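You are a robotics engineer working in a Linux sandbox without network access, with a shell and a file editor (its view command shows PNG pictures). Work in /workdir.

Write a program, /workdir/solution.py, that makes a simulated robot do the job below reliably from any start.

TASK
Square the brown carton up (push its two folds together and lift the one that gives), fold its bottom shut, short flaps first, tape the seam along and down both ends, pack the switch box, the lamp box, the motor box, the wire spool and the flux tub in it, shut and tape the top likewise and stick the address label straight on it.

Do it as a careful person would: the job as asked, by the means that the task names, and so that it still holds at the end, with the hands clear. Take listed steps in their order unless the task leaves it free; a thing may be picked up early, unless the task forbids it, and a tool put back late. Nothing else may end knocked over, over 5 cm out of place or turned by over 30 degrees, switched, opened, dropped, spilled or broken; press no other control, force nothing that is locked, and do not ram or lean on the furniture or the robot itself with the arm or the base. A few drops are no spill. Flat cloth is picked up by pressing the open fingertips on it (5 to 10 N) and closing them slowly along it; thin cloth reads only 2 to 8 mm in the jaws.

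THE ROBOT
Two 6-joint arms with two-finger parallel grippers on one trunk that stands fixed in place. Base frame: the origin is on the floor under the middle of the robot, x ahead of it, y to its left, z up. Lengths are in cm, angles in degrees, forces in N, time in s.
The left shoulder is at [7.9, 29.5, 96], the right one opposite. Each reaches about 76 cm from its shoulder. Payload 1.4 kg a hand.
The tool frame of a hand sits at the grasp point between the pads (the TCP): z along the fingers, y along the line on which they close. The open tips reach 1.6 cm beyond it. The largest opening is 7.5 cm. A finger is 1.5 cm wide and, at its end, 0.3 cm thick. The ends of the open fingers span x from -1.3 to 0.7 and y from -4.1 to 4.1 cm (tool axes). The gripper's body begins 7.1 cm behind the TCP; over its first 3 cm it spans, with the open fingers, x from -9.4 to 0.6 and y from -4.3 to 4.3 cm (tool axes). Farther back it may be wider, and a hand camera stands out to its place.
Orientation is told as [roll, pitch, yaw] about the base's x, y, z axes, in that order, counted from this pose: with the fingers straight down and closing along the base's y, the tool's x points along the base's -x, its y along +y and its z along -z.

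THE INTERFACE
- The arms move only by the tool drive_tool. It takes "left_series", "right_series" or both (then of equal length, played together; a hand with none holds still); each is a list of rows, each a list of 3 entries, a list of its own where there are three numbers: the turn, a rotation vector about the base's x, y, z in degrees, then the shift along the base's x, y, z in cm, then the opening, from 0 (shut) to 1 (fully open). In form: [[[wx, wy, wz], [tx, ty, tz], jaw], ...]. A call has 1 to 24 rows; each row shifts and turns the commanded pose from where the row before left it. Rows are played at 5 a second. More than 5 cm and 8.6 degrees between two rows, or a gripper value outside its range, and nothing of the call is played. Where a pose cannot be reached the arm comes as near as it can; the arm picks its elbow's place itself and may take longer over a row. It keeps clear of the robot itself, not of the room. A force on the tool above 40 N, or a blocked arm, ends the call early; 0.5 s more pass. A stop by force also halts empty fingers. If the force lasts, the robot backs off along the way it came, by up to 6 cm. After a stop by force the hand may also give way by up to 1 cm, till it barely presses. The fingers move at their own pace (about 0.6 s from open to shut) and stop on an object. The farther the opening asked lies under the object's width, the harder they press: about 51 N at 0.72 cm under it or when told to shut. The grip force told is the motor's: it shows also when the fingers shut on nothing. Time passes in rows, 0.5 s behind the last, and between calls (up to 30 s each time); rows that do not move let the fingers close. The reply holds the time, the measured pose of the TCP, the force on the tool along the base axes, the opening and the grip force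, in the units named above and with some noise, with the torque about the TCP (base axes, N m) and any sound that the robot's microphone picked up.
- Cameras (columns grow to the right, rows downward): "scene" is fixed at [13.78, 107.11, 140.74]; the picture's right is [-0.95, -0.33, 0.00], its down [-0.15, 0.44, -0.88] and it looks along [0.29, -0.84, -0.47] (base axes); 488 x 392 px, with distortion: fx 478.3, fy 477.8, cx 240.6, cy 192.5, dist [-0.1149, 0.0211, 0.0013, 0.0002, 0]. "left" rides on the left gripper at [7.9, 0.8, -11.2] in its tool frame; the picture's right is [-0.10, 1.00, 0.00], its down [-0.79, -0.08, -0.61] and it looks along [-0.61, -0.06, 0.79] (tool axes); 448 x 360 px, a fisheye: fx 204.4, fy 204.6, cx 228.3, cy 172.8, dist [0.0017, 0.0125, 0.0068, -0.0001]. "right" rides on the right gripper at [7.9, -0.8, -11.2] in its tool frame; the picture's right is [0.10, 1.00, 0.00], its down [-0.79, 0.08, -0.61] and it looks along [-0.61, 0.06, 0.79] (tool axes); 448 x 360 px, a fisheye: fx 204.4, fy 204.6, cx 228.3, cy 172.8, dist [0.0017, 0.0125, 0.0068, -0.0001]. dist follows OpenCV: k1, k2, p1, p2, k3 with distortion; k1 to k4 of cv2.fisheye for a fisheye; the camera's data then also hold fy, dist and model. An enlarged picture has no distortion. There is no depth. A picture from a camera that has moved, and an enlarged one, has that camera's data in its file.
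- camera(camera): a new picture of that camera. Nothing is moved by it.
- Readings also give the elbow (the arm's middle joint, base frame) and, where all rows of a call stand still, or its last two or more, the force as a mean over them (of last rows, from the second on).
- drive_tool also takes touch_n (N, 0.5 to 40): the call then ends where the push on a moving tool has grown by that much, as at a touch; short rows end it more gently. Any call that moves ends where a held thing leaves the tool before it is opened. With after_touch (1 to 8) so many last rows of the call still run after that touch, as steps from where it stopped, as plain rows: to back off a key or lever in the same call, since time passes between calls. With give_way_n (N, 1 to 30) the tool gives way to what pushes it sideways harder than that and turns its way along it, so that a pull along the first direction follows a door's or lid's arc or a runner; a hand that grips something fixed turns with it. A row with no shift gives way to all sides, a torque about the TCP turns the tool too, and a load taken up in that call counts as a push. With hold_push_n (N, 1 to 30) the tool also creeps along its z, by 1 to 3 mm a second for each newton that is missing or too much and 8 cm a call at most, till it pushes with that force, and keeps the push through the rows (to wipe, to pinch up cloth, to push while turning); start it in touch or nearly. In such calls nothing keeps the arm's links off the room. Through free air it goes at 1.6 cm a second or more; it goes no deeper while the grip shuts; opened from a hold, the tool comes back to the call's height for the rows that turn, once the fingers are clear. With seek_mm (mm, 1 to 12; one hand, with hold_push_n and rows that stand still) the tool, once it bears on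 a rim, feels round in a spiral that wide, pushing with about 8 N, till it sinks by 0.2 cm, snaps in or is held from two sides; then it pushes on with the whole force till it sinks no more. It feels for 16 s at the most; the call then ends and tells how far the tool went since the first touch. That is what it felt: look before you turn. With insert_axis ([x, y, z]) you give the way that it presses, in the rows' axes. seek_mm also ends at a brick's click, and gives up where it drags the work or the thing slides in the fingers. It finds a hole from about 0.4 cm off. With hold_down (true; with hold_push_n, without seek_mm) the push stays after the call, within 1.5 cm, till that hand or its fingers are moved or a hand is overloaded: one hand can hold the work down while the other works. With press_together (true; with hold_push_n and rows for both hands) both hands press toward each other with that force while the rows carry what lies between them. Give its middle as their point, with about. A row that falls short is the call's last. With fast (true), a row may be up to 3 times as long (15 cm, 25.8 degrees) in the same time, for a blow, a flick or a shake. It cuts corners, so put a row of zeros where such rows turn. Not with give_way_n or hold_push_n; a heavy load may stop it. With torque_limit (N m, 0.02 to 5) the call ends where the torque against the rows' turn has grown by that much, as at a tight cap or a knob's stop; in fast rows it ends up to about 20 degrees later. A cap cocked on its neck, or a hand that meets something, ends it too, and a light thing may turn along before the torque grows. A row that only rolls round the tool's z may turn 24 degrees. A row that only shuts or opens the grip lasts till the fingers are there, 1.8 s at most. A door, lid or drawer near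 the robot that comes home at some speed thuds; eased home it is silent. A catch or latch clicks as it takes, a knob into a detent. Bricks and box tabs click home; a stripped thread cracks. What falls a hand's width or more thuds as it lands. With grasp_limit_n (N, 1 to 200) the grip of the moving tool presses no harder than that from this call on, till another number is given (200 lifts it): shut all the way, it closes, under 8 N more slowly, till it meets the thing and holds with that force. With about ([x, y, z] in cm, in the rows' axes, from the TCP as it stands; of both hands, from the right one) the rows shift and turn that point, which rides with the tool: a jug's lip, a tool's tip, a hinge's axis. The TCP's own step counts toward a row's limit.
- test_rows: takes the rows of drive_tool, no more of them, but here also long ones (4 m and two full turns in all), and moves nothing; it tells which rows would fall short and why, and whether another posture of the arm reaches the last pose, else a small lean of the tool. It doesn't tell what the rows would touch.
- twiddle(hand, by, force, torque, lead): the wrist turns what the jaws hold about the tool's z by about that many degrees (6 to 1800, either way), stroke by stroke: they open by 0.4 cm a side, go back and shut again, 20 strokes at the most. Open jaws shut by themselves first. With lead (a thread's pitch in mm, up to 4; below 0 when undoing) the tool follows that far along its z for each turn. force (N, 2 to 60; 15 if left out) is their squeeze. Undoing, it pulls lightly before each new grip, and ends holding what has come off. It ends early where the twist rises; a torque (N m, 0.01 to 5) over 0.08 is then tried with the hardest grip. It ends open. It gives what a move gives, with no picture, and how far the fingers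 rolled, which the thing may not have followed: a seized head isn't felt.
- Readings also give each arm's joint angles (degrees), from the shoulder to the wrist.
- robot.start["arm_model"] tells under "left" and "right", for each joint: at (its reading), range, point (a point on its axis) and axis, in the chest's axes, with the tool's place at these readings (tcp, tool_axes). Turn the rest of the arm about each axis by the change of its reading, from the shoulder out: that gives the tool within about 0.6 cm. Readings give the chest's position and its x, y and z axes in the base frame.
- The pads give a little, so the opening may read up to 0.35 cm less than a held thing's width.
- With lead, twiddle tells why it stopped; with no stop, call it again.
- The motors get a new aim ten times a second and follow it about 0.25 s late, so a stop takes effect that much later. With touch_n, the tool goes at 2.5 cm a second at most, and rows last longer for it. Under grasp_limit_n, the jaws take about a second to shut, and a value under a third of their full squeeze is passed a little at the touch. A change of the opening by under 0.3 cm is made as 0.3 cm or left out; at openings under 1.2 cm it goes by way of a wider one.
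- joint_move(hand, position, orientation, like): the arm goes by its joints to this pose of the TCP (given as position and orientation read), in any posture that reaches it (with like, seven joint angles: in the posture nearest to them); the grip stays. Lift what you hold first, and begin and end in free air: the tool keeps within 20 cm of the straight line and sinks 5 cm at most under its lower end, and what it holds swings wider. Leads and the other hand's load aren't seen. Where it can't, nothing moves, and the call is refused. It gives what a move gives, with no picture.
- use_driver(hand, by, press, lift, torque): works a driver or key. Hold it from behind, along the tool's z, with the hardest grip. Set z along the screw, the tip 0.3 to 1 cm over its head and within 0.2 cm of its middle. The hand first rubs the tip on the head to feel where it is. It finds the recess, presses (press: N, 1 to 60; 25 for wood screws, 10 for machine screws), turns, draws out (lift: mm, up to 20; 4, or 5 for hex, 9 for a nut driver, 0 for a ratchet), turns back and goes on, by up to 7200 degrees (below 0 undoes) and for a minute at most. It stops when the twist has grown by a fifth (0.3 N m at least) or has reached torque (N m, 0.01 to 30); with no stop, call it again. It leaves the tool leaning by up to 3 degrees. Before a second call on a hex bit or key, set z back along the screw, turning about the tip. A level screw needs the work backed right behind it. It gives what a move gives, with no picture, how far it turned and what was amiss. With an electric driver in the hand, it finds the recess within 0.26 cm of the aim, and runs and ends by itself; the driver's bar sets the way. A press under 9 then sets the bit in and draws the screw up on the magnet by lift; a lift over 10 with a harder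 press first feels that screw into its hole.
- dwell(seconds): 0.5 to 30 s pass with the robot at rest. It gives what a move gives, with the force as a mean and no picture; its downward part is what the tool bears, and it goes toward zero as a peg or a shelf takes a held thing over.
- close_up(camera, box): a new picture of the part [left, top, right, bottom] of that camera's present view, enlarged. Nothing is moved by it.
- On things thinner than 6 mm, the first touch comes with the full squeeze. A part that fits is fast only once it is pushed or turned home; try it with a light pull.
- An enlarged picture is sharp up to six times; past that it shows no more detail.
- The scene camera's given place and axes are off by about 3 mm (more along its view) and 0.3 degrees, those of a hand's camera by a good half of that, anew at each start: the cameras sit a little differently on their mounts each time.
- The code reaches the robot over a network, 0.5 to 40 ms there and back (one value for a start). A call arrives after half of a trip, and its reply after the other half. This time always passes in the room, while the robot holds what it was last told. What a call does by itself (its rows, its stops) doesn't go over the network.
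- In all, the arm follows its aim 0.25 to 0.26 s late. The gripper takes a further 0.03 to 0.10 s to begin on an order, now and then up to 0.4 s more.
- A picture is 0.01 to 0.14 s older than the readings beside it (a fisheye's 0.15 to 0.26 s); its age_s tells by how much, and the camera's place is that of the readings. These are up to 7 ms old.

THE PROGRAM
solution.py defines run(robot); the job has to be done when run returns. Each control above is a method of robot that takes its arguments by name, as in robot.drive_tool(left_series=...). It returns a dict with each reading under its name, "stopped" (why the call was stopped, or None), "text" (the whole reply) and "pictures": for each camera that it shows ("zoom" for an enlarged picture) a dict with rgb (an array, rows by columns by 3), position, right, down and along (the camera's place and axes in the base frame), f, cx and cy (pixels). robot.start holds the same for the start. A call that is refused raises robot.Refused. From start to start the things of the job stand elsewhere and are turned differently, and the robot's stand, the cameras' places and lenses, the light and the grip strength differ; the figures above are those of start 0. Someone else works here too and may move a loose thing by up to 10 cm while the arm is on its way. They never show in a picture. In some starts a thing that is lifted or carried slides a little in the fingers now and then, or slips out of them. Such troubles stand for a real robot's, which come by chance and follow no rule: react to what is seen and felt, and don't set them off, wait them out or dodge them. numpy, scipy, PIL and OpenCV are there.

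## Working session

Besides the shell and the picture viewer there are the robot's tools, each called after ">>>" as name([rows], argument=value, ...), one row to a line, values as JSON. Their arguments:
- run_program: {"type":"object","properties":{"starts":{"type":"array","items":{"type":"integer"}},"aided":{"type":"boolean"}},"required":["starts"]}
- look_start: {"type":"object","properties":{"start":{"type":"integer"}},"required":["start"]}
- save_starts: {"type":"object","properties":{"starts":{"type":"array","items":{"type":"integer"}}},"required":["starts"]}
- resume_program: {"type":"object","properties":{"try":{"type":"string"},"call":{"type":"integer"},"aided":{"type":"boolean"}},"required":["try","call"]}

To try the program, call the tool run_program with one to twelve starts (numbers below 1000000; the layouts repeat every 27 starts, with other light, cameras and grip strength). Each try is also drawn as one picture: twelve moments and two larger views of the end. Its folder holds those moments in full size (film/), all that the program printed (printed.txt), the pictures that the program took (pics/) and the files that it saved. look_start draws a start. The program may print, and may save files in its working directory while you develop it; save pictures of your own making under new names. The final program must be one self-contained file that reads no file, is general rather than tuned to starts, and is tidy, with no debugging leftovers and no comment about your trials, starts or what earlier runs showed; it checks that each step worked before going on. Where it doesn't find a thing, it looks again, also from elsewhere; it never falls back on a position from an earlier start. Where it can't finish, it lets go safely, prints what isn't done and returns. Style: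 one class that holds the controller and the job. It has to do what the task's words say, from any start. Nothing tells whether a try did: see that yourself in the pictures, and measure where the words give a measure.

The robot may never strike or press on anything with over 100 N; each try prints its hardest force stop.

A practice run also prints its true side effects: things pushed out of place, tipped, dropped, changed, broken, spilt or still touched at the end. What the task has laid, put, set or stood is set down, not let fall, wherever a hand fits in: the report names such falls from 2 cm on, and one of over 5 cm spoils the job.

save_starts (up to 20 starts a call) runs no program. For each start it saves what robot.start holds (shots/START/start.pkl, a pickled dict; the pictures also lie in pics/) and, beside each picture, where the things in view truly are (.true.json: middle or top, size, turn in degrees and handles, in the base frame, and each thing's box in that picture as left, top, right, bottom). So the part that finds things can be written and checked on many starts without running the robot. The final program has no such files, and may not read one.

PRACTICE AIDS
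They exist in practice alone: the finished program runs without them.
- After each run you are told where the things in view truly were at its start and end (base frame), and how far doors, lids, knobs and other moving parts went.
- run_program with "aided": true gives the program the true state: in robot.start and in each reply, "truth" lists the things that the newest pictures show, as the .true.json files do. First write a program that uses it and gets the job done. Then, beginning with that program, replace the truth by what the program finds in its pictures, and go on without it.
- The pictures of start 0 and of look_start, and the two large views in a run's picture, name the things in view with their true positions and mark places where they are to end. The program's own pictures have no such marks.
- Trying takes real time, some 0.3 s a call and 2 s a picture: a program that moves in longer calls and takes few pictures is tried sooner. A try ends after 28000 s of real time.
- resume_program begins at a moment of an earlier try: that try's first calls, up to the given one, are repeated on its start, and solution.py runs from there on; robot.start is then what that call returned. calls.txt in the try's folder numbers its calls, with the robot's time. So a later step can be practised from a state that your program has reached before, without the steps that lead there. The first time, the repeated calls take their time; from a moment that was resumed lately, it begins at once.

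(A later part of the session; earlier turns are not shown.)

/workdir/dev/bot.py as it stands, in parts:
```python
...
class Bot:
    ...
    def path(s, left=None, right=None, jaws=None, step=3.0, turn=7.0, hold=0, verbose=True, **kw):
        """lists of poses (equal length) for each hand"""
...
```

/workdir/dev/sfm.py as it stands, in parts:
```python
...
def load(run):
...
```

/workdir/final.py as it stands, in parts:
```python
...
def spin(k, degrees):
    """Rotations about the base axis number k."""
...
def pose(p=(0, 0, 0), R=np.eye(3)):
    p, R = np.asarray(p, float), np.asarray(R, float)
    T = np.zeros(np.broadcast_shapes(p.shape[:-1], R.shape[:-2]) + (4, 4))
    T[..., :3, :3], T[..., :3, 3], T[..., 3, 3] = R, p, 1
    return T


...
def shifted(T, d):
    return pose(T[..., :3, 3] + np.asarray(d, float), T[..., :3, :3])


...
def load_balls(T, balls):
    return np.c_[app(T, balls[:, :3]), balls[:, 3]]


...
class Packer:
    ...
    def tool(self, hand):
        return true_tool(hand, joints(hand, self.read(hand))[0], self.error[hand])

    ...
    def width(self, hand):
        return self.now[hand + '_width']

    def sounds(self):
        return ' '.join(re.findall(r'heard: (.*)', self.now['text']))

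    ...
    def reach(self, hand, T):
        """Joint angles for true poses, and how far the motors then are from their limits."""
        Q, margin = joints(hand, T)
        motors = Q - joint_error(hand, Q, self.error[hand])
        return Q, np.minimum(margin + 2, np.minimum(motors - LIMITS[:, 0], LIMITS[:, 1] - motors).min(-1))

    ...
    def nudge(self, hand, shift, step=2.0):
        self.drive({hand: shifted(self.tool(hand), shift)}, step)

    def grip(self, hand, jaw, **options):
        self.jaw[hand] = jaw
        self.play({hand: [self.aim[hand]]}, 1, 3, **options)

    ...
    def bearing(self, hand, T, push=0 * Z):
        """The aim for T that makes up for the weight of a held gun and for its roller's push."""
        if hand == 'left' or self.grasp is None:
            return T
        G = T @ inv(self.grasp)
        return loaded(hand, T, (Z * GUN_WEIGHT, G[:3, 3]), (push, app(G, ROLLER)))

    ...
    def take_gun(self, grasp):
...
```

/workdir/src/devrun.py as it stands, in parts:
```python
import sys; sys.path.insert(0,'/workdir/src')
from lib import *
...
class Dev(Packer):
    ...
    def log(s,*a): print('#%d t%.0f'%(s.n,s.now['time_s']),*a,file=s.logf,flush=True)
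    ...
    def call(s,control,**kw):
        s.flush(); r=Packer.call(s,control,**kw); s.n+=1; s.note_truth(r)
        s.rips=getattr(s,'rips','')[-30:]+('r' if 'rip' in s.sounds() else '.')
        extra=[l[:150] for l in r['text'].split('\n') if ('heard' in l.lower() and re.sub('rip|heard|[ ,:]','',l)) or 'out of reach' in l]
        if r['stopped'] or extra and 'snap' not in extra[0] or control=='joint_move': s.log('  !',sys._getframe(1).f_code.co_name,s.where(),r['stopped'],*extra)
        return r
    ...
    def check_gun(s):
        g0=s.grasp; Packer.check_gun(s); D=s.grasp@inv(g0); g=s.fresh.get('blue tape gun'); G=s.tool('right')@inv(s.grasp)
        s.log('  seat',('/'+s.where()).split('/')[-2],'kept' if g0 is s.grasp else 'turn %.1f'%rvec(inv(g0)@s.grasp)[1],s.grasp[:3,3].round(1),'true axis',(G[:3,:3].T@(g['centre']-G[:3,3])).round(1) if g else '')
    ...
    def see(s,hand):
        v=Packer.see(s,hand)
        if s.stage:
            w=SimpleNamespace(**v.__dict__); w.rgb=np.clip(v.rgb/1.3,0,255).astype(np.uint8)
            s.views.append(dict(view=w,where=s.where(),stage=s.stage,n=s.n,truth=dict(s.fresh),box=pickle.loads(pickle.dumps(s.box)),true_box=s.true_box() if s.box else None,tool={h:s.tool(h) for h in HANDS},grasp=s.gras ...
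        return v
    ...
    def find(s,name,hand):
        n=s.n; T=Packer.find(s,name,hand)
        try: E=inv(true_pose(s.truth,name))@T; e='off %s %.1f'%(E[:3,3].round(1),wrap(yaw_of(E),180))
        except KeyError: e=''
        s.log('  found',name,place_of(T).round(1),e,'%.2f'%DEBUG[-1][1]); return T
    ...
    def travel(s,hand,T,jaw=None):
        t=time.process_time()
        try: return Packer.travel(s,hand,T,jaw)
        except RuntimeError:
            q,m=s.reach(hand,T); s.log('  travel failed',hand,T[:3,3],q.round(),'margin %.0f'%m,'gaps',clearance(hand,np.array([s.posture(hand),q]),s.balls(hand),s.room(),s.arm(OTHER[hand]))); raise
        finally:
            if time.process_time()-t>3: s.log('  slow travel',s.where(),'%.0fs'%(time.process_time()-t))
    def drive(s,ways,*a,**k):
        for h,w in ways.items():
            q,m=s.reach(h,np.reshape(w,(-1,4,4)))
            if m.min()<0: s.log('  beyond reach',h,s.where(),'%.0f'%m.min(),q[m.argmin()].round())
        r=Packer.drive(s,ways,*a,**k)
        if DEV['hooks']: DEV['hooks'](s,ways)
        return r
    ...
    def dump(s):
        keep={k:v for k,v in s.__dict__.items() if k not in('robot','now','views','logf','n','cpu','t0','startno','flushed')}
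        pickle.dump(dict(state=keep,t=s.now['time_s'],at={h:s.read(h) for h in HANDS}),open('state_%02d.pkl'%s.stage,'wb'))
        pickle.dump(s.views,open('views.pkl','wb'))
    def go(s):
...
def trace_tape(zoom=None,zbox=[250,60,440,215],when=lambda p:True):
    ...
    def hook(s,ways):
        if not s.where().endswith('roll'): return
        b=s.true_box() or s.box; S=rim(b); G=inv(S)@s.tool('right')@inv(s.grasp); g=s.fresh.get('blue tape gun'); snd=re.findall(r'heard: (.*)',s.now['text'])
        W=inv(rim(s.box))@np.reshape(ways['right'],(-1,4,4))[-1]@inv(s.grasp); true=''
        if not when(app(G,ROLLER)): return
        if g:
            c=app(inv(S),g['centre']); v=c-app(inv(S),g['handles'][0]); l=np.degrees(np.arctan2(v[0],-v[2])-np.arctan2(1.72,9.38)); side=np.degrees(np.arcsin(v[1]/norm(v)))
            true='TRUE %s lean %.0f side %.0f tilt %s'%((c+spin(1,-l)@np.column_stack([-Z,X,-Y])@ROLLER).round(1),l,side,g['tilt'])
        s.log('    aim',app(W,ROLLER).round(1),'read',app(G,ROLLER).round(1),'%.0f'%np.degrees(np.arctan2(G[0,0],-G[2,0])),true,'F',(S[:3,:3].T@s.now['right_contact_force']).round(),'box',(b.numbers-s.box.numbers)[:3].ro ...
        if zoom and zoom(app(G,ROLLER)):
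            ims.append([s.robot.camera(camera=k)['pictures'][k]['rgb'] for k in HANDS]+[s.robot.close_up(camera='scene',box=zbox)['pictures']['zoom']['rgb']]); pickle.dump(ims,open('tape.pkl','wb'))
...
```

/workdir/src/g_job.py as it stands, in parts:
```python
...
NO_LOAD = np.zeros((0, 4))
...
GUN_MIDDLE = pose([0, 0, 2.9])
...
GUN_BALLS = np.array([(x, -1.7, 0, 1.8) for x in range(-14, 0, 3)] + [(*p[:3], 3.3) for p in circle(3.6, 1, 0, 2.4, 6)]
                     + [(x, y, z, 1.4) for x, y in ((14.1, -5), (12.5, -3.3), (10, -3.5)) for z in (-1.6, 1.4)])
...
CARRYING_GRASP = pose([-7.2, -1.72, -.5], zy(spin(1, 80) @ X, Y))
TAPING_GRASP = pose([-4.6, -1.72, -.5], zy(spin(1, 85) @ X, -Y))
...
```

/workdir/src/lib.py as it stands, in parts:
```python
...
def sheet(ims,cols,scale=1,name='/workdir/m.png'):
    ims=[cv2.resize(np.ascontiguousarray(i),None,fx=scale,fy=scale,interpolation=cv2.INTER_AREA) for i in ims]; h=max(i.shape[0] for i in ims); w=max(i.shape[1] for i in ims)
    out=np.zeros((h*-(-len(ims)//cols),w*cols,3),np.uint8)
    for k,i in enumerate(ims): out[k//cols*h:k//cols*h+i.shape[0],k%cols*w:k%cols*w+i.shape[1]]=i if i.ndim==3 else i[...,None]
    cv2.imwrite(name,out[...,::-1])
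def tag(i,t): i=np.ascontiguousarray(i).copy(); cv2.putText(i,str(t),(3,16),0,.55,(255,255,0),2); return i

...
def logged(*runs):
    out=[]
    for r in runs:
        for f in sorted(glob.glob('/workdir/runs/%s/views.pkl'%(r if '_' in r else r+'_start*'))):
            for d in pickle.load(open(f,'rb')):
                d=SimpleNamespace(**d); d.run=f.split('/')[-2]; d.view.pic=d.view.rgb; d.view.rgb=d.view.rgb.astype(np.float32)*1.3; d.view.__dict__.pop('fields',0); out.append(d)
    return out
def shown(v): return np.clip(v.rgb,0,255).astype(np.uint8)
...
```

```bash
cd /workdir; cut -c1-260 runs/110*/log.txt
```

```text
#0 t81 resume (np.float64(0.04472135954999007), '/workdir/runs/106_start43/state_01.pkl')
#0 t81   spots [ 45.5  -4.  -90. ] [ 43.   0. -35.] [ 38.1 -52.5 -97.5]
#0 t81 == 1 clearing the gun away real 2 cpu 2
#3 t90   found tape gun [ 50.  -27.1   2.3] off [ 0.2  0.2 -0.2] 0.3 1.29
#11 t104   seat clear_gun_away turn 1.2 [-7.2 -1.8 -0.1] true axis [-0.3 -0.2  0.3]
#14 t108   tcp [ 42.7 -29.2  81.2] true [-0.3 -0.2  0.3] 1 F [0.6, 0.1, -4.4] [-0.11, 0.36, -0.02] 55.1 2.18 
#16 t110   tcp [ 42.8 -29.2  81.3] true [-0.3 -0.2  0.3] 1 F [0.1, -0.5, -4.8] [-0.11, 0.35, 0.02] 54.8 2.18 
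#18 t113   tcp [ 42.8 -29.2  81.3] true [-0.2 -0.2  0.1] 2 F [1.1, -0.2, -4.7] [-0.1, 0.38, -0.03] 33.4 2.2 
#20 t116   tcp [ 42.8 -29.2  81.3] true [-0.2 -0.2  0.1] 2 F [2.0, -0.3, -4.3] [-0.1, 0.42, 0.01] 33.5 2.2 
#22 t119   tcp [ 42.8 -29.2  81.4] true [-0.2 -0.2 -1.2] 14 F [0.0, 0.1, -4.4] [-0.09, 0.31, 0.0] 28.1 2.2 
#24 t122   tcp [ 42.8 -29.2  81.4] true [-0.3 -0.2 -1.3] 14 F [-0.5, 0.1, -3.4] [-0.09, 0.25, 0.02] 21.8 2.2 
#26 t124   tcp [ 42.8 -29.2  81.4] true [-0.3 -0.2 -1.3] 14 F [-0.1, -0.2, -3.9] [-0.16, 0.3, 0.01] 22.6 2.2 
#28 t127   tcp [ 43.  -29.2  81.5] true [-0.2 -0.2 -1.4] 14 F [0.4, 0.4, -2.6] [-0.12, 0.22, 0.03] 16.6 2.2 
#30 t130   tcp [ 43.  -29.2  81.5] true [-0.3 -0.2 -1.4] 14 F [-0.6, 0.0, -4.1] [-0.14, 0.17, 0.03] 11.2 2.2 
```

```bash
cd /workdir; grep -h "seat" runs/106*/log.txt runs/099*/log.txt | grep -c kept;  grep -h "seat" runs/106*/log.txt runs/099*/log.txt | wc -l; sed -n 1,121p src/d_things.py; cat > solution.py <<'E'
import sys; sys.path.insert(0,'/workdir/src')
from devrun import *
NOSE=np.array([15,0,-2.9])
class D(Dev):
    def snap(s,nom):
        v=s.see('right'); g=s.fresh.get('blue tape gun'); T=s.tool('right'); G=T@inv(nom)
        s.views[-1]['nom']=nom
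        s.log('  tcp',T[:3,3].round(1),'true',g['centre'],g['tilt'],'F',s.now['right_contact_force'],s.now['right_wrist_torque'],s.now['right_gripper_force'],s.width('right'),s.sounds())
    def go(s):
        for grasp,top in((CARRYING_GRASP,75),(TAPING_GRASP,40)):
            s.take_gun(grasp); nom=grasp; s.snap(nom)
            G=s.gun_spot@GUN_MIDDLE
            def at(a): return pose((G@pose(NOSE,spin(1,a))@pose(-NOSE)@nom)[:3,3],(G@nom)[:3,:3])
            s.drive({'right':s.bearing('right',shifted(s.tool('right'),12*Z))},2)
            s.travel('right',shifted(at(top),2*Z)); s.snap(nom)
            s.grip('right',0,grasp_limit_n=12); s.call('dwell',seconds=1); s.grip('right',0,grasp_limit_n=200); s.snap(nom)
            for a in range(top-5,-1,-10):
                s.drive({'right':at(a) if a<top-10 else s.bearing('right',at(a))},1); s.snap(nom)
            s.drive({'right':at(0)},1); s.snap(nom)
            s.grip('right',.8); s.grasp,s.load['right'],s.places['tape gun']=None,NO_LOAD,s.gun_spot; s.nudge('right',7*Z)
        s.find('tape gun','right')
def run(robot):
    d=D(robot)
    try: d.go()
    finally: pickle.dump(d.views,open('views.pkl','wb'))
E
```

```text
0
223


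# ---------------------------------------------------------------- the things on the bench

WOOD = np.array([170, 148, 108])
# Red and blue against green and the lightness, as logarithms; the spread of tint and of lightness; how much richer it may look.
COLOURS = dict(wood=(.13, -.29, 5, .04, .3, 1), card=(.18, -.36, 5, .04, .3, 1), steel=(-.02, -.04, 5.25, .06, .25, 1),
               white=(-.02, -.05, 5.55, .08, .35, 2), dark=(-.05, 0, 4.4, .08, .35, 1), blue=(-.33, .29, 4.6, .15, .5, 1.4),
               orange=(.33, -.68, 4.8, .14, .55, 1.5), red=(.6, -.09, 4.85, .22, .45, 2), yellow=(.11, -.7, 5.1, .15, .45, 1.6),
               green=(-.3, -.24, 4.95, .15, .5, 1.8))


def likeness(rgb, colour):
    """How like a colour these pixels are, from 0 to 1."""
    red, blue, light, tint, shade, richer = COLOURS[colour]
    t = np.log(np.asarray(rgb, np.float32) + 10)
    r, b = t[..., 0] - t[..., 1], t[..., 2] - t[..., 1]
    rich = np.clip((r * red + b * blue) / (red ** 2 + blue ** 2), 1, richer)
    off = ((r - rich * red) ** 2 + (b - rich * blue) ** 2) / tint ** 2 + (t.mean(-1) - light) ** 2 / shade ** 2
    return (1 / (1 + off / 2) ** 2).astype(np.float32)


def block(x0, x1, y0, y1, z0, z1):
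    return pose([(x0 + x1) / 2, (y0 + y1) / 2, (z0 + z1) / 2]), np.abs([x1 - x0, y1 - y0, z1 - z0]) / 2


def placed_blocks(T, blocks):
    return [(T @ B, half) for B, half in blocks]


def patch(x0, x1, y0, y1, z):
    return grid(np.linspace(x0, x1, 7), np.linspace(y0, y1, 7), [z])


def thing(level, lines, patches, blocks, yaws, step, least):
    """How a thing looks (edges and coloured patches), the room it takes, and how to search for it; z counts from its foot."""
    return SimpleNamespace(level=level, lines=np.vstack(lines), patches=patches, blocks=blocks, yaws=yaws, step=step, least=least)


def small_box(size, colour):
    x, y, z = size[0] / 2, size[1] / 2, size[2]
    lines = [oblong(-x, x, -y, y, z, .5), oblong(-.9 * x, .9 * x, -.6 * y, .6 * y, z)]
    patches = [(colour, oblong(-x + .2, x - .2, -y + .35, y - .35, z, .5)[:, :3]), ('white', oblong(-.8 * x, .8 * x, -.45 * y, .45 * y, z)[:, :3])]
    return thing(z, lines, patches, [block(-x, x, -y, y, 0, z)], np.arange(-90, 90, 6), .15, .55)


def small_drum(size, colour, rings):
    r, z = size[0] / 2, size[2]
    return thing(z, [circle(0, 0, z, k) for k in rings], [(colour, circle(0, 0, z, .7 * r)[:, :3])], [block(-r, r, -r, r, 0, z)], [0], .15, .55)


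SIZES = {'switch box': (7, 3.6, 2.4), 'lamp box': (6, 3.8, 2.6), 'motor box': (5.6, 4, 3.4), 'wire spool': (4.6, 4.6, 2.8), 'flux tub': (3.8, 3.8, 3.8)}
BOARD_FACE = turn(1, -54)
THINGS = {
    'switch box': small_box(SIZES['switch box'], 'red'),
    'lamp box': small_box(SIZES['lamp box'], 'yellow'),
    'motor box': small_box(SIZES['motor box'], 'green'),
    'wire spool': small_drum(SIZES['wire spool'], 'white', (2.3, .55)),
    'flux tub': small_drum(SIZES['flux tub'], 'orange', (1.9,)),
    'flat carton': thing(.9, [oblong(-2.7, 17.8, y * 5.6, y * 13.1, 1, 1.5) for y in (-1, 1)] + [oblong(-17.7, -3.35, y * 5.2, y * 12.8, .8, 1.5) for y in (-1, 1)]
                         + [line([x, y * 5.6, 1.1], [x, y * 12.7, 1.1], 12) for x in (-3.35, -2.7) for y in (-1, 1)]
                         + [line([x, -5.5, .6], [x, 5.5, .6], 8) for x in (-18, 18)],
                         [('card', patch(-16, 16, -11, 11, .7))], [block(-18, 18, -13.1, 13.1, 0, 1.2)], np.arange(-180, 180, 3), .3, .4),
    'tray': thing(1, [oblong(-8.5, 8.5, -13, 13, 1.2)], [('steel', oblong(-7.5, 7.5, -12, 12, .6)[:, :3])], [block(-8.5, 8.5, -13, 13, 0, 1.2)],
                  np.arange(-180, 0, 4), .3, .4),
    'tape gun': thing(5.2, [circle(3.6, 1, 5.45, 5.4, 30), circle(3.6, 1, 5.45, 3.75), oblong(-15.35, -2.35, -2.8, -.6, 4.4, .7), circle(13.8, -4.9, 5.4, 1.3, 8)],
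                      [('blue', np.vstack([patch(2, 5, -.5, 2.5, 5.4), patch(-14, -3, -2, -1.4, 4.4)])), ('orange', circle(3.6, 1, 5.4, 4.6)[:, :3])],
                      [block(-15.4, -2, -3.1, -.3, 0, 4.6), block(-2, 9, -4.5, 6.4, 0, 5.8), block(9, 15.4, -6.3, 1, 0, 5.8)], np.arange(-180, 180, 4), .3, .45),
    'label': thing(7.5, [oblong(-4.5, 4.5, -2.8, 2.8, 7.5, .5), oblong(-1.3, 9.3, -5.9, 5.9, 7.5, 2)],
                   [('white', oblong(-4.2, 4.2, -2.5, 2.5, 7.5)[:, :3]), ('dark', outline([(0, 4.5, 7.5), (7, 4.5, 7.5), (7, -4.5, 7.5), (0, -4.5, 7.5)], 1, False)[:, :3])],
                   [block(-2.1, 9.7, -6, 6, 0, 7.5)], np.arange(-180, 180, 4), .25, .45),
    'board': thing(.2, [line([0, -21, .2], [0, 21, .2], 40)], [('steel', patch(.6, 2.5, -20, 20, .2)), ('wood', patch(-1.5, -.6, -20, 20, .2))],
                   [(BOARD_FACE @ pose([15, 0, -2]), np.array([15, 21.5, 2.2]))], np.arange(-45, 46, 3), .3, .3)}


def search(plan, kind):
    """The place and turn at which a thing fits a plan view best."""
    layers = [edges(plan, 1)[..., 0], edges(plan, 1)[..., 1]] + [likeness(plan.rgb, colour) * plan.free for colour, _ in kind.patches]
    layers, best = [np.ascontiguousarray(layer, np.float32) for layer in layers], (-9, None)
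    reach = int(norm(kind.lines[:, :2]).max() / plan.step) + 3
    for yaw in kind.yaws:
        R = spin(2, yaw)[:2, :2]
        d = unit(kind.lines[:, 3:5] - kind.lines[:, :2]) @ R.T
        marks = [(kind.lines, d[:, 1] ** 2 - d[:, 0] ** 2), (kind.lines, 2 * d[:, 0] * d[:, 1])] + [(P, .7) for _, P in kind.patches]
        score = 0
        for layer, (P, weight) in zip(layers, marks):
            kernel = np.zeros((2 * reach + 1,) * 2, np.float32)
            np.add.at(kernel, tuple(np.round(P[:, :2] @ R.T / plan.step + reach).astype(int).T), weight / len(P))
            score = score + cv2.filter2D(layer, -1, kernel, borderType=cv2.BORDER_CONSTANT)
        at = np.unravel_index(score.argmax(), score.shape)
        if score[at] > best[0]:
            best = score[at], [*(plan.corner[:2] + np.array(at) * plan.step), yaw]
    return best[1]


def locate(views, name, area, floor=TABLE):
    """A thing's pose, searched for in this area, or None."""
    kind = THINGS[name]
    guess = search(plan_view(views, area, floor + kind.level, kind.step), kind)
    near = sorted(views, key=lambda v: norm(v.T[:3, 3] - [*guess[:2], floor]))
    near = [v for v in near if in_sight(v, app(flat(*guess, floor), kind.lines[:, :3]), []).mean() > .5][:8]
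    if not near:
        return None
    best, score = fit(near, lambda g: carried(flat(*g.T), kind.lines), [*guess, floor], [.4, .4, 2.5, .15], blurs=(.3, .15, 0, 0))
    T, shown = flat(*best), []
    for view in near:
        view.fields = {}
    for colour, P in kind.patches:
        P = app(T, P)
        shown.append(np.concatenate([likeness(sample(v.rgb, project(v, P)), colour)[in_sight(v, P, [])] for v in near] + [[0]]).mean())
    if DEBUG: DEBUG.append((name, score, shown, best - [*guess, floor]))
    return T if score > kind.least and min(shown) > .15 else None


def bench_edges(views):
    """The x of the bench's front edge and the y of its right end."""
    plan = plan_view(views, (10, 60, -100, 50), TABLE, .4)
    wood = (likeness(plan.rgb, 'wood') + likeness(plan.rgb, 'card') > .1) * plan.free
    front = np.argmax(np.cumsum(.35 - wood.sum(1) / (plan.free.sum(1) + 1)))
    end = np.argmax(np.cumsum(.35 - wood[front:].sum(0) / (plan.free[front:].sum(0) + 1)))
    return plan.corner[:2] + plan.step * np.array([front, end])
```

>>> resume_program(try="106_start43", call=60, aided=true)

```text
start 43: the program crashed; ended at 106 s after 13 calls; force stops 0; side effects: parcel gun is still touched; picture: runs/111_start43/film.png
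truly, at the start (base frame, cm): switch box middle [48.2, 35.8, 75.6], turned -81.0 degrees; brown carton inside top [44.9, 11.5, 81.8], turned -88.0 degrees; lamp box middle [56.3, 40.4, 75.7], turned 8.0 degrees; motor box middle [56.5, 32.8, 76.1], turned 3.0 degrees; wire spool middle [40.3, 39.0, 75.8], turned 96.0 degrees; flux tub middle [41.3, 31.1, 76.3], turned -84.0 degrees; address label middle [55.1, -42.1, 81.5], turned -103.0 degrees; brown carton back bottom flap middle [41.0, -3.7, 75.1], turned to 0.0 degrees (shut 90.0, open 0.0); brown carton front bottom flap middle [40.5, 11.3, 74.2], turned to 0.0 degrees (shut 90.0, open 0.0); brown carton left bottom flap middle [40.8, 14.3, 74.8], turned to 0.0 degrees (shut 90.0, open 0.0); brown carton back wall middle [50.4, -3.3, 75.1], turned to 178.0 degrees (shut 90.0, open 0.0); brown carton left wall middle [49.8, 14.6, 74.8], turned to 2.0 degrees (shut 90.0, open 0.0); brown carton back top flap middle [59.8, -3.0, 75.1], turned to 0.0 degrees (shut 90.0, open 0.0); blue tape gun middle [49.8, -27.3, 76.9], turned 2.0 degrees; order tray middle [48.7, 35.8, 74.6], turned -84.0 degrees; brown carton front top flap middle [59.3, 12.0, 74.2], turned to 0.0 degrees (shut 90.0, open 0.0)
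truly, at the end (base frame, cm): brown carton middle [49.9, 11.6, 74.2], turned -88.0 degrees; switch box middle [48.2, 35.8, 75.6], turned -81.0 degrees; brown carton inside top [44.9, 11.5, 81.8], turned -88.0 degrees; lamp box middle [56.3, 40.4, 75.7], turned 8.0 degrees; motor box middle [56.5, 32.8, 76.1], turned 3.0 degrees; wire spool middle [40.3, 39.0, 75.8], turned 96.0 degrees; flux tub middle [41.3, 31.1, 76.3], turned -84.0 degrees; address label middle [55.1, -42.1, 81.5], turned -103.0 degrees; blue tape gun middle [49.5, -27.3, 93.5], turned 2.0 degrees; label feeder middle [58.8, -42.9, 77.7], turned -103.0 degrees; brown carton right bottom flap middle [41.5, -6.7, 74.4], turned to -0.0 degrees (shut 90.0, open 0.0); brown carton right wall middle [50.5, -6.4, 74.4], turned to 2.0 degrees (shut 90.0, open 0.0); brown carton back bottom flap middle [41.0, -3.7, 75.1], turned to 0.0 degrees (shut 90.0, open 0.0); brown carton back wall middle [50.4, -3.3, 75.1], turned to 178.0 degrees (shut 90.0, open 0.0); brown carton back top flap middle [59.8, -3.0, 75.1], turned to 0.0 degrees (shut 90.0, open 0.0); order tray middle [48.7, 35.8, 74.6], turned -84.0 degrees
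truly, parts that move: brown carton back bottom flap turns from 90 (shut) to 0 (open) degrees: 0 at the start, 0 to 0 on the way, 0 at the end; brown carton front bottom flap turns from 90 (shut) to 0 (open) degrees: 0 at the start, 0 to 0 on the way, 0 at the end; brown carton left bottom flap turns from 90 (shut) to 0 (open) degrees: 0 at the start, 0 to 0 on the way, 0 at the end; brown carton back wall turns from 90 (shut) to 0 (open) degrees: 178 at the start, 178 to 178 on the way, 178 at the end; brown carton left wall turns from 90 (shut) to 0 (open) degrees: 2 at the start, 2 to 2 on the way, 2 at the end; brown carton back top flap turns from 90 (shut) to 0 (open) degrees: 0 at the start, 0 to 0 on the way, 0 at the end; brown carton front top flap turns from 90 (shut) to 0 (open) degrees: 0 at the start, 0 to 0 on the way, 0 at the end; brown carton right bottom flap turns from 90 (shut) to 0 (open) degrees: -0 at the start, -0 to -0 on the way, -0 at the end
Traceback (most recent call last):
  File "solution.py", line 24, in run
    try: d.go()
         ~~~~^^
  File "solution.py", line 15, in go
    s.travel('right',shifted(at(top),2*Z)); s.snap(nom)
    ~~~~~~~~^^^^^^^^^^^^^^^^^^^^^^^^^^^^^^
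  File "/workdir/src/devrun.py", line 81, in travel
    try: return Packer.travel(s,hand,T,jaw)
                ~~~~~~~~~~~~~^^^^^^^^^^^^^^
  File "/workdir/src/g_job.py", line 234, in travel
    raise RuntimeError('no way is free for the %s hand' % hand)
RuntimeError: no way is free for the right hand
```

```bash
cd /workdir; cut -c1-260 runs/111*/log.txt; cat src/lib.py
```

```text
#0 t81 resume (np.float64(0.04472135954999007), '/workdir/runs/106_start43/state_01.pkl')
#0 t81   spots [ 45.5  -4.  -90. ] [ 43.   0. -35.] [ 38.1 -52.5 -97.5]
#3 t90   found tape gun [ 50.  -27.1   2.2] off [ 0.2  0.2 -0.1] 0.2 1.29
#11 t104   seat  turn -1.4 [-7.1 -1.8  0.2] true axis [-0.2 -0.2  0.8]
#12 t104   tcp [ 42.7 -29.2  81.3] true [49.6, -27.3, 81.7] 1 F [-1.1, 0.3, -5.0] [-0.14, 0.31, -0.02] 55.1 2.18 
#13 t106   travel failed right [ 34.88 -63.75  98.06] [-51.  44.  41.  87.  97.  46.] margin 1 gaps [  5.5  -10.68]
#13 t106   slow travel  12s
import pickle, json, sys, time, glob, os
for f in sorted(glob.glob('/workdir/src/[a-g]_*.py')): exec(compile(open(f).read(), f, 'exec'))
np.set_printoptions(precision=2, suppress=True, linewidth=220)
STARTS=[0,2,5,6,7,8,9,13,14,21,23,25]
def survey(n):
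    log,sc,truth=pickle.load(open('/workdir/runs/076_start%d/cal.pkl'%n,'rb')); V=[]
    for h,q,T,cmd,pic,F in log:
        q=joints(h,T)[0]; v=make_view(pic,h,T,q); P,r=arm_balls(h,q,hand_balls(h,0)); v.free=free_pixels(v,P,r); V.append(v)
    return V,truth
def sheet(ims,cols,scale=1,name='/workdir/m.png'):
    ims=[cv2.resize(np.ascontiguousarray(i),None,fx=scale,fy=scale,interpolation=cv2.INTER_AREA) for i in ims]; h=max(i.shape[0] for i in ims); w=max(i.shape[1] for i in ims)
    out=np.zeros((h*-(-len(ims)//cols),w*cols,3),np.uint8)
    for k,i in enumerate(ims): out[k//cols*h:k//cols*h+i.shape[0],k%cols*w:k%cols*w+i.shape[1]]=i if i.ndim==3 else i[...,None]
    cv2.imwrite(name,out[...,::-1])
def tag(i,t): i=np.ascontiguousarray(i).copy(); cv2.putText(i,str(t),(3,16),0,.55,(255,255,0),2); return i

def placed(n):
    V,truth=survey(n); place_views(V,pickle.load(open('/workdir/runs/076_start%d/err.pkl'%n,'rb'))); return V,truth
DEBUG=[0]
def balanced(n):
    V,truth=placed(n)
    for h in HANDS:
        own=[v for v in V if v.hand==h]; p=plan_view(own,(35,80,-60,60),74,1.); w=np.median(p.rgb[p.free>0],0)
        for v in own: v.rgb=(v.rgb*(WOOD/w)).astype(np.float32)
    return V,truth
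def true_pose(truth,name):
    if name=='flat carton': t=truth['brown carton']; return flat(*t['centre'][:2],t['yaw'])@pose([7.5,0,0])
    t=truth[{'tray':'order tray','tape gun':'blue tape gun','label':'address label'}.get(name,name)]
    return flat(*t['centre'][:2],t['yaw']+90*(name=='label'),t['foot_top_z'][0] if name in SIZES else 74)
def logged(*runs):
    out=[]
    for r in runs:
        for f in sorted(glob.glob('/workdir/runs/%s/views.pkl'%(r if '_' in r else r+'_start*'))):
            for d in pickle.load(open(f,'rb')):
                d=SimpleNamespace(**d); d.run=f.split('/')[-2]; d.view.pic=d.view.rgb; d.view.rgb=d.view.rgb.astype(np.float32)*1.3; d.view.__dict__.pop('fields',0); out.append(d)
    return out
def shown(v): return np.clip(v.rgb,0,255).astype(np.uint8)
def draw(im,v,P,c=(0,255,0),k=1):
    for u in project(v,P[...,:3].reshape(-1,3))*k+(k-1)/2: cv2.circle(im,tuple(int(round(a)) for a in np.clip(u,-9,9999)),1 if k>1 else 0,c,-1)
    return im
```

```bash
cd /workdir; cat > solution.py <<'E'
import sys; sys.path.insert(0,'/workdir/src')
from devrun import *
class D(Dev):
    def snap(s,nom):
        v=s.see('right'); g=s.fresh.get('blue tape gun'); T=s.tool('right'); G=T@inv(nom)
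        s.views[-1]['nom']=nom; d=G[:3,:3].T@(np.array(g['centre'])-g['handles'][0]); th=np.degrees(np.arctan2(-d[2],d[0])); s.views[-1]['th']=th
        s.log('  tcp',T[:3,3].round(1),'true',g['centre'],g['tilt'],'th %.0f'%th,'F',s.now['right_contact_force'],s.now['right_wrist_torque'],s.now['right_gripper_force'],s.width('right'),s.sounds()); return th
    def go(s):
        for grasp,ups in((CARRYING_GRASP,(1,3,4,4,3,3,3)),(TAPING_GRASP,(1,3,4,4))):
            s.take_gun(grasp); nom=s.grasp; s.snap(nom); T=s.tool('right')
            s.grip('right',0,grasp_limit_n=12)
            for up in np.cumsum(ups):
                s.drive({'right':s.bearing('right',shifted(T,up*Z))},1); s.call('dwell',seconds=.5); th=s.snap(nom)
            s.grip('right',0,grasp_limit_n=200)
            s.grasp=pose(nom[:3,3],spin(1,-th)@nom[:3,:3]); s.load['right']=load_balls(inv(s.grasp),GUN_BALLS)
            s.drive({'right':s.bearing('right',shifted(s.tool('right'),3*Z))},1)
            G=s.gun_spot@GUN_MIDDLE; droop=max(th-33,0); T=G@pose(nom[:3,3],spin(1,droop)@s.grasp[:3,:3]); s.log('reach',s.reach('right',T))
            s.travel('right',shifted(T,(5+22*np.sin(np.radians(droop)))*Z)); s.snap(nom)
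            s.drive({'right':s.bearing('right',shifted(T,4*Z))},1); s.snap(nom)
            s.drive({'right':[s.bearing('right',shifted(T,.7*Z)),T]},1); s.snap(nom); s.log('off',(s.tool('right')-T)[:3,3])
            s.grip('right',.8); s.grasp,s.load['right'],s.places['tape gun']=None,NO_LOAD,s.gun_spot; s.nudge('right',7*Z)
        s.find('tape gun','right')
def run(robot):
    d=D(robot)
    try: d.go()
    except Exception as e: d.log(traceback.format_exc()[-400:])
    finally: pickle.dump(d.views,open('views.pkl','wb'))
E
```

```text
(no output)
```

>>> resume_program(try="106_start43", call=60, aided=true)

```text
start 43: the program ran to its end; ended at 174 s after 79 calls; force stops 0; side effects: none; picture: runs/112_start43/film.png
truly, at the start (base frame, cm): switch box middle [48.2, 35.8, 75.6], turned -81.0 degrees; brown carton inside top [44.9, 11.5, 81.8], turned -88.0 degrees; lamp box middle [56.3, 40.4, 75.7], turned 8.0 degrees; motor box middle [56.5, 32.8, 76.1], turned 3.0 degrees; wire spool middle [40.3, 39.0, 75.8], turned 96.0 degrees; flux tub middle [41.3, 31.1, 76.3], turned -84.0 degrees; address label middle [55.1, -42.1, 81.5], turned -103.0 degrees; brown carton back bottom flap middle [41.0, -3.7, 75.1], turned to 0.0 degrees (shut 90.0, open 0.0); brown carton front bottom flap middle [40.5, 11.3, 74.2], turned to 0.0 degrees (shut 90.0, open 0.0); brown carton left bottom flap middle [40.8, 14.3, 74.8], turned to 0.0 degrees (shut 90.0, open 0.0); brown carton back wall middle [50.4, -3.3, 75.1], turned to 178.0 degrees (shut 90.0, open 0.0); brown carton left wall middle [49.8, 14.6, 74.8], turned to 2.0 degrees (shut 90.0, open 0.0); brown carton back top flap middle [59.8, -3.0, 75.1], turned to 0.0 degrees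 (shut 90.0, open 0.0); blue tape gun middle [49.8, -27.3, 76.9], turned 2.0 degrees; order tray middle [48.7, 35.8, 74.6], turned -84.0 degrees; brown carton front top flap middle [59.3, 12.0, 74.2], turned to 0.0 degrees (shut 90.0, open 0.0)
truly, at the end (base frame, cm): brown carton middle [49.9, 11.6, 74.2], turned -88.0 degrees; switch box middle [48.2, 35.8, 75.6], turned -81.0 degrees; brown carton inside top [44.9, 11.5, 81.8], turned -88.0 degrees; lamp box middle [56.3, 40.4, 75.7], turned 8.0 degrees; motor box middle [56.5, 32.8, 76.1], turned 3.0 degrees; wire spool middle [40.3, 39.0, 75.8], turned 96.0 degrees; flux tub middle [41.3, 31.1, 76.3], turned -84.0 degrees; address label middle [55.1, -42.1, 81.5], turned -103.0 degrees; blue tape gun middle [37.7, -52.6, 76.9], turned -96.0 degrees; label feeder middle [58.8, -42.9, 77.7], turned -103.0 degrees; order tray middle [48.7, 35.8, 74.6], turned -84.0 degrees; brown carton left bottom flap middle [40.8, 14.3, 74.8], turned to 0.0 degrees (shut 90.0, open 0.0)
truly, parts that move: brown carton back bottom flap turns from 90 (shut) to 0 (open) degrees: 0 at the start, 0 to 0 on the way, 0 at the end; brown carton front bottom flap turns from 90 (shut) to 0 (open) degrees: 0 at the start, 0 to 0 on the way, 0 at the end; brown carton left bottom flap turns from 90 (shut) to 0 (open) degrees: 0 at the start, 0 to 0 on the way, 0 at the end; brown carton back wall turns from 90 (shut) to 0 (open) degrees: 178 at the start, 178 to 178 on the way, 178 at the end; brown carton left wall turns from 90 (shut) to 0 (open) degrees: 2 at the start, 2 to 2 on the way, 2 at the end; brown carton back top flap turns from 90 (shut) to 0 (open) degrees: 0 at the start, 0 to 0 on the way, 0 at the end; brown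 carton front top flap turns from 90 (shut) to 0 (open) degrees: 0 at the start, 0 to 0 on the way, 0 at the end; brown carton right bottom flap turns from 90 (shut) to 0 (open) degrees: -0 at the start, -0 to -0 on the way, -0 at the end
```

```bash
cd /workdir; cut -c1-260 runs/112*/log.txt; cat > t.py <<'E'
import sys; sys.path.insert(0,'/workdir/src')
from lib import *
V=[v for v in logged('112_start43') if hasattr(v,'th')]
sheet([tag(shown(v.view),'%.0f'%v.th) for v in V],5,.55)
E
python t.py
```

```text
#0 t81 resume (np.float64(0.04472135954999007), '/workdir/runs/106_start43/state_01.pkl')
#0 t81   spots [ 45.5  -4.  -90. ] [ 43.   0. -35.] [ 38.1 -52.5 -97.5]
#3 t90   found tape gun [ 50.  -27.1   2.2] off [ 0.2  0.2 -0.2] 0.2 1.30
#11 t103   seat  turn 0.8 [-7.2 -1.8 -0.2] true axis [-0.2 -0.1  0.1]
#12 t103   tcp [ 42.8 -29.2  81.3] true [49.7, -27.3, 81.7] 1 th 1 F [1.6, -0.4, -4.9] [-0.16, 0.37, 0.01] 54.8 2.18 
#16 t107   tcp [ 43.5 -29.2  82.7] true [50.3, -27.3, 81.2] 18 th 20 F [-0.6, -0.4, -3.7] [-0.14, 0.07, -0.01] 11.5 2.2 
#19 t109   tcp [ 43.5 -29.2  85.4] true [50.1, -27.3, 83.0] 26 th 29 F [0.3, 0.6, -4.1] [-0.12, 0.14, 0.04] 11.3 2.2 
#22 t112   tcp [ 43.3 -29.4  89.4] true [49.3, -27.4, 85.6] 40 th 42 F [1.1, 0.4, -3.7] [-0.13, 0.1, 0.03] 11.7 2.2 
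#25 t114   tcp [ 42.7 -29.3  93.2] true [48.1, -27.5, 88.6] 47 th 48 F [0.3, 0.2, -3.9] [-0.09, 0.25, -0.01] 11.7 2.2 
#28 t117   tcp [ 42.9 -29.3  96.2] true [48.3, -27.5, 91.6] 47 th 48 F [0.2, 0.2, -5.5] [-0.1, 0.27, -0.01] 11.1 2.2 
#31 t119   tcp [ 43.  -29.3  99.4] true [48.3, -27.5, 94.9] 47 th 48 F [-0.7, 0.1, -5.2] [-0.08, 0.28, -0.01] 12.4 2.2 
#34 t121   tcp [ 42.8 -29.4 102.5] true [48.1, -27.5, 98.1] 47 th 48 F [-2.1, 0.6, -4.6] [-0.09, 0.29, 0.0] 12.0 2.2 
#35 t122   beyond reach right  -1 [ 1. 26. 51. 89. 89. -1.]
#36 t124 reach (array([-12.82,  31.98, 120.8 ,  22.48, 131.91,  82.68]), np.float64(33.951486133994464))
#38 t128   tcp [ 37.3 -44.8  87. ] true [38.0, -52.2, 86.0] 16 th 49 F [-3.9, -0.7, -4.4] [0.48, 0.0, 0.04] 54.3 2.18 
#40 t130   tcp [ 37.6 -45.8  81.8] true [38.4, -53.1, 80.7] 15 th 51 F [-0.7, 1.2, 0.6] [0.0, 0.2, -0.06] 53.8 2.18 
#42 t132   tcp [ 37.3 -46.3  77.8] true [38.3, -53.7, 78.0] 4 th 42 F [3.1, -1.1, 0.4] [-0.66, 0.33, 0.2] 53.9 2.18 
#42 t132 off [ 0.09 -1.09  1.15]
#47 t143   found tape gun [ 37.7 -53.2 -94.7] off [-0.1 -0.1 -0.1] 0.3 1.35
#53 t151   seat  turn 2.9 [-4.8 -1.8 -0.4] true axis [-0.1 -0.  -0.1]
#54 t151   tcp [ 36.1 -48.2  81.4] true [37.5, -53.1, 81.4] 3 th 0 F [3.0, -1.7, -5.3] [0.36, 0.06, 0.02] 55.4 2.18 
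#58 t154   tcp [ 36.1 -48.3  82.5] true [37.4, -53.5, 81.2] 18 th 15 F [-0.3, 0.6, -3.9] [0.15, 0.02, 0.02] 11.6 2.2 
#61 t157   tcp [ 35.9 -48.2  85.1] true [37.1, -53.4, 83.7] 21 th 17 F [-0.3, -0.1, -5.3] [0.23, 0.06, -0.03] 11.1 2.2 
#64 t160   tcp [ 35.9 -48.1  89.2] true [37.1, -53.3, 87.7] 21 th 17 F [0.5, -0.5, -4.9] [0.28, 0.04, 0.02] 11.3 2.2 
#67 t162   tcp [ 35.9 -48.1  93.2] true [37.1, -53.3, 91.7] 21 th 17 F [0.0, 0.9, -4.3] [0.23, 0.07, 0.01] 11.8 2.2 
#69 t165 reach (array([-11.28,  36.37, 120.62,  20.98, 115.36, -94.32]), np.float64(25.04356858736128))
#71 t167   tcp [ 36.9 -47.2  81.7] true [37.9, -52.6, 81.9] 1 th 17 F [0.0, -0.3, -3.6] [0.34, 0.03, -0.01] 54.0 2.18 
#73 t168   tcp [ 37.  -47.2  80.6] true [38.0, -52.6, 80.9] 1 th 17 F [-1.2, 0.0, -2.5] [0.34, 0.09, -0.02] 54.5 2.18 
#75 t170   tcp [ 36.6 -47.3  76.6] true [37.8, -52.6, 76.9] 0 th 17 F [1.8, 1.4, -0.6] [-0.12, 0.05, 0.06] 54.1 2.18 
#75 t170 off [-0.34  0.19  0.03]
#79 t174   found tape gun [ 37.7 -52.6 -95.7] off [-0.   0.  -0.1] 0.3 1.35
```

View /workdir/m.png

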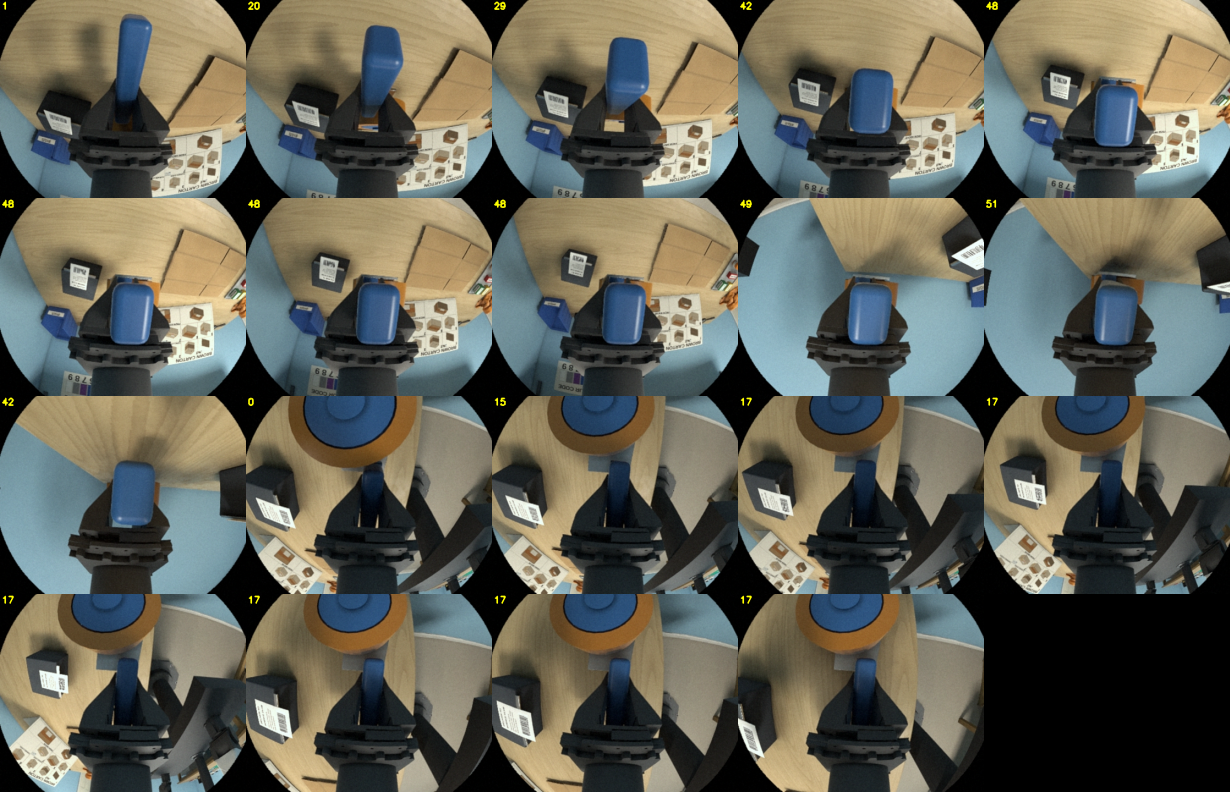

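```bash
cd /workdir; export OMP_NUM_THREADS=1 OPENBLAS_NUM_THREADS=1; sed -n 1,120p src/c_fit.py | grep -v '^$' | head -105; nproc
```

```text
# ---------------------------------------------------------------- fitting outlines to pictures
def slopes(rgb):
    tone = cv2.GaussianBlur(np.log(rgb.astype(np.float32) + 14), (0, 0), .7)
    light = tone.mean(2, keepdims=True)
    tone = light + 2.5 * (tone - light)
    return cv2.Sobel(tone, -1, 1, 0, scale=1 / 8), cv2.Sobel(tone, -1, 0, 1, scale=1 / 8)
def edge_field(gu, gv, free, faint):
    """For each pixel the strength and the doubled angle of the edge through it; strong edges count little more than clear ones."""
    uu, vv, uv = (gu * gu).mean(2), (gv * gv).mean(2), (gu * gv).mean(2)
    return np.dstack([vv - uu, -2 * uv]) * (free / (cv2.GaussianBlur(uu + vv, (0, 0), 1.5) + faint ** 2))[..., None].astype(np.float32)
def edges(view, blur):
    fields = view.__dict__.setdefault('fields', {})
    if 0 not in fields:
        fields[0] = edge_field(*slopes(view.rgb), view.free, .016)
    if blur not in fields:
        fields[blur] = cv2.GaussianBlur(fields[0], (0, 0), blur) * np.hypot(1, blur / 1.2)
    return fields[blur]
def plan_view(views, box, z, step=.2):
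    """What the views together show in a level plane: things at that height come out sharp."""
    P = plan_points(*box, z, step)
    total, gu, gv, colour = 1e-4, 0, 0, 0
    for view in views:
        ray = view.T[:3, 3] - P
        far, uv = norm(ray), project(view, P)
        free = cv2.erode(sample(view.free, uv, cv2.INTER_NEAREST), np.ones((5, 5), np.uint8))
        weight = (free * (far < 65) * (ray[..., 2] / far) ** 2 * (30 / far) ** 2).astype(np.float32)[..., None]
        rgb = sample(view.rgb, uv)
        u, v = slopes(rgb)
        total, gu, gv, colour = total + weight, gu + weight * u, gv + weight * v, colour + weight * rgb
    free = (total[..., 0] > .02).astype(np.uint8)
    return SimpleNamespace(dist='plan', corner=P[0, 0], step=step, rgb=colour / total, free=free,
                           fields={0: edge_field(gu / total, gv / total, free, .012)})
def line(a, b, n):
    """Points along an edge, each with a second one a little further on."""
    a, b = np.asarray(a, float), np.asarray(b, float)
    P = a[..., None, :] + (b - a)[..., None, :] * ((np.arange(n) + .5) / n)[:, None]
    return np.concatenate([P, P + .1 * unit(b - a)[..., None, :]], -1)
def outline(corners, every=1.0, closed=True):
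    corners = np.asarray(corners, float)
    ends = list(zip(corners, np.roll(corners, -1, 0)))[:None if closed else -1]
    return np.vstack([line(a, b, max(1, round(norm(b - a) / every))) for a, b in ends])
def oblong(x0, x1, y0, y1, z, every=1.0):
    return outline([(x0, y0, z), (x1, y0, z), (x1, y1, z), (x0, y1, z)], every)
def circle(x, y, z, radius, n=24):
    R = spin(2, np.arange(n) * 360 / n)
    P = R[:, :, 0] * radius + [x, y, z]
    return np.hstack([P, P + .1 * R[:, :, 1]])
def carried(T, lines):
    return np.concatenate([app(T, lines[..., :3]), app(T, lines[..., 3:])], -1)
def in_sight(view, P, boxes):
    """Which points the view shows, with these boxes in the way."""
    seen = sample(view.free, project(view, P), cv2.INTER_NEAREST) > 0
    if isinstance(view.dist, str):
        return seen
    for T, half in boxes:
        p, eye = app(inv(T), P), app(inv(T), view.T[:3, 3])
        half = np.maximum(half - .12, .02)
        with np.errstate(all='ignore'):
            ends = np.stack([(-half - p) / (eye - p), (half - p) / (eye - p)])
        enter, leave = ends.min(0).max(-1), ends.max(0).min(-1)
        seen &= (enter > leave) | (leave < .004) | (enter > 1)
    return seen
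def agreement(view, lines, blur):
    """How well each point of these outlines lies on a like edge of the view; blur is in cm."""
    uv = project(view, lines[..., :3])
    d = unit(project(view, lines[..., 3:]) - uv + 1e-9)
    pixel = view.step if isinstance(view.dist, str) else norm(lines.reshape(-1, 6)[::7, :3].mean(0) - view.T[:3, 3]) / view.f[0]
    field = sample(edges(view, round(2 * blur / pixel) / 2), uv)
    return field[..., 0] * (d[..., 0] ** 2 - d[..., 1] ** 2) + field[..., 1] * 2 * d[..., 0] * d[..., 1]
def rating(views, model, guesses, blur, seen=None):
    out = []
    for part in np.array_split(guesses, -(-len(guesses) // 2000)):
        lines = model(part)
        if seen is None:
            out.append(np.mean([agreement(v, lines, blur).mean(-1) for v in views], 0))
        else:
            total = sum(agreement(v, lines[:, s], blur).sum(-1) for v, s in zip(views, seen) if s.any())
            out.append(np.zeros(len(part)) + total / (sum(s.sum() for s in seen) + 5))
    return np.concatenate(out)
def fit(views, model, guess, doubt, solids=None, blurs=(.8, .5, .3, .15, 0, 0), pull=.01, tries=300):
    """The numbers near guess with which model's outlines lie best on the views' edges, and how well they do."""
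    rng = np.random.default_rng(0)
    guess, doubt = np.asarray(guess, float), np.asarray(doubt, float)
    best, spread = guess, np.diag(doubt)
    for blur in blurs:
        P = model(best[None])[0, :, :3]
        seen = [in_sight(v, P, solids(best) if solids else []) for v in views]
        guesses = np.vstack([best, best + rng.normal(size=(tries, len(best))) @ spread])
        score = rating(views, model, guesses, blur, seen)
        order = np.argsort(pull * (((guesses - guess) / (doubt + 1e-9)) ** 2).sum(1) - score)
        best, off = guesses[order[0]], guesses[order[:tries // 20]] - guesses[order[0]]
        spread = np.linalg.cholesky(off.T @ off / len(off) + np.diag(doubt / 40 + 1e-9) ** 2).T
    return best, score[order[0]]
1
```

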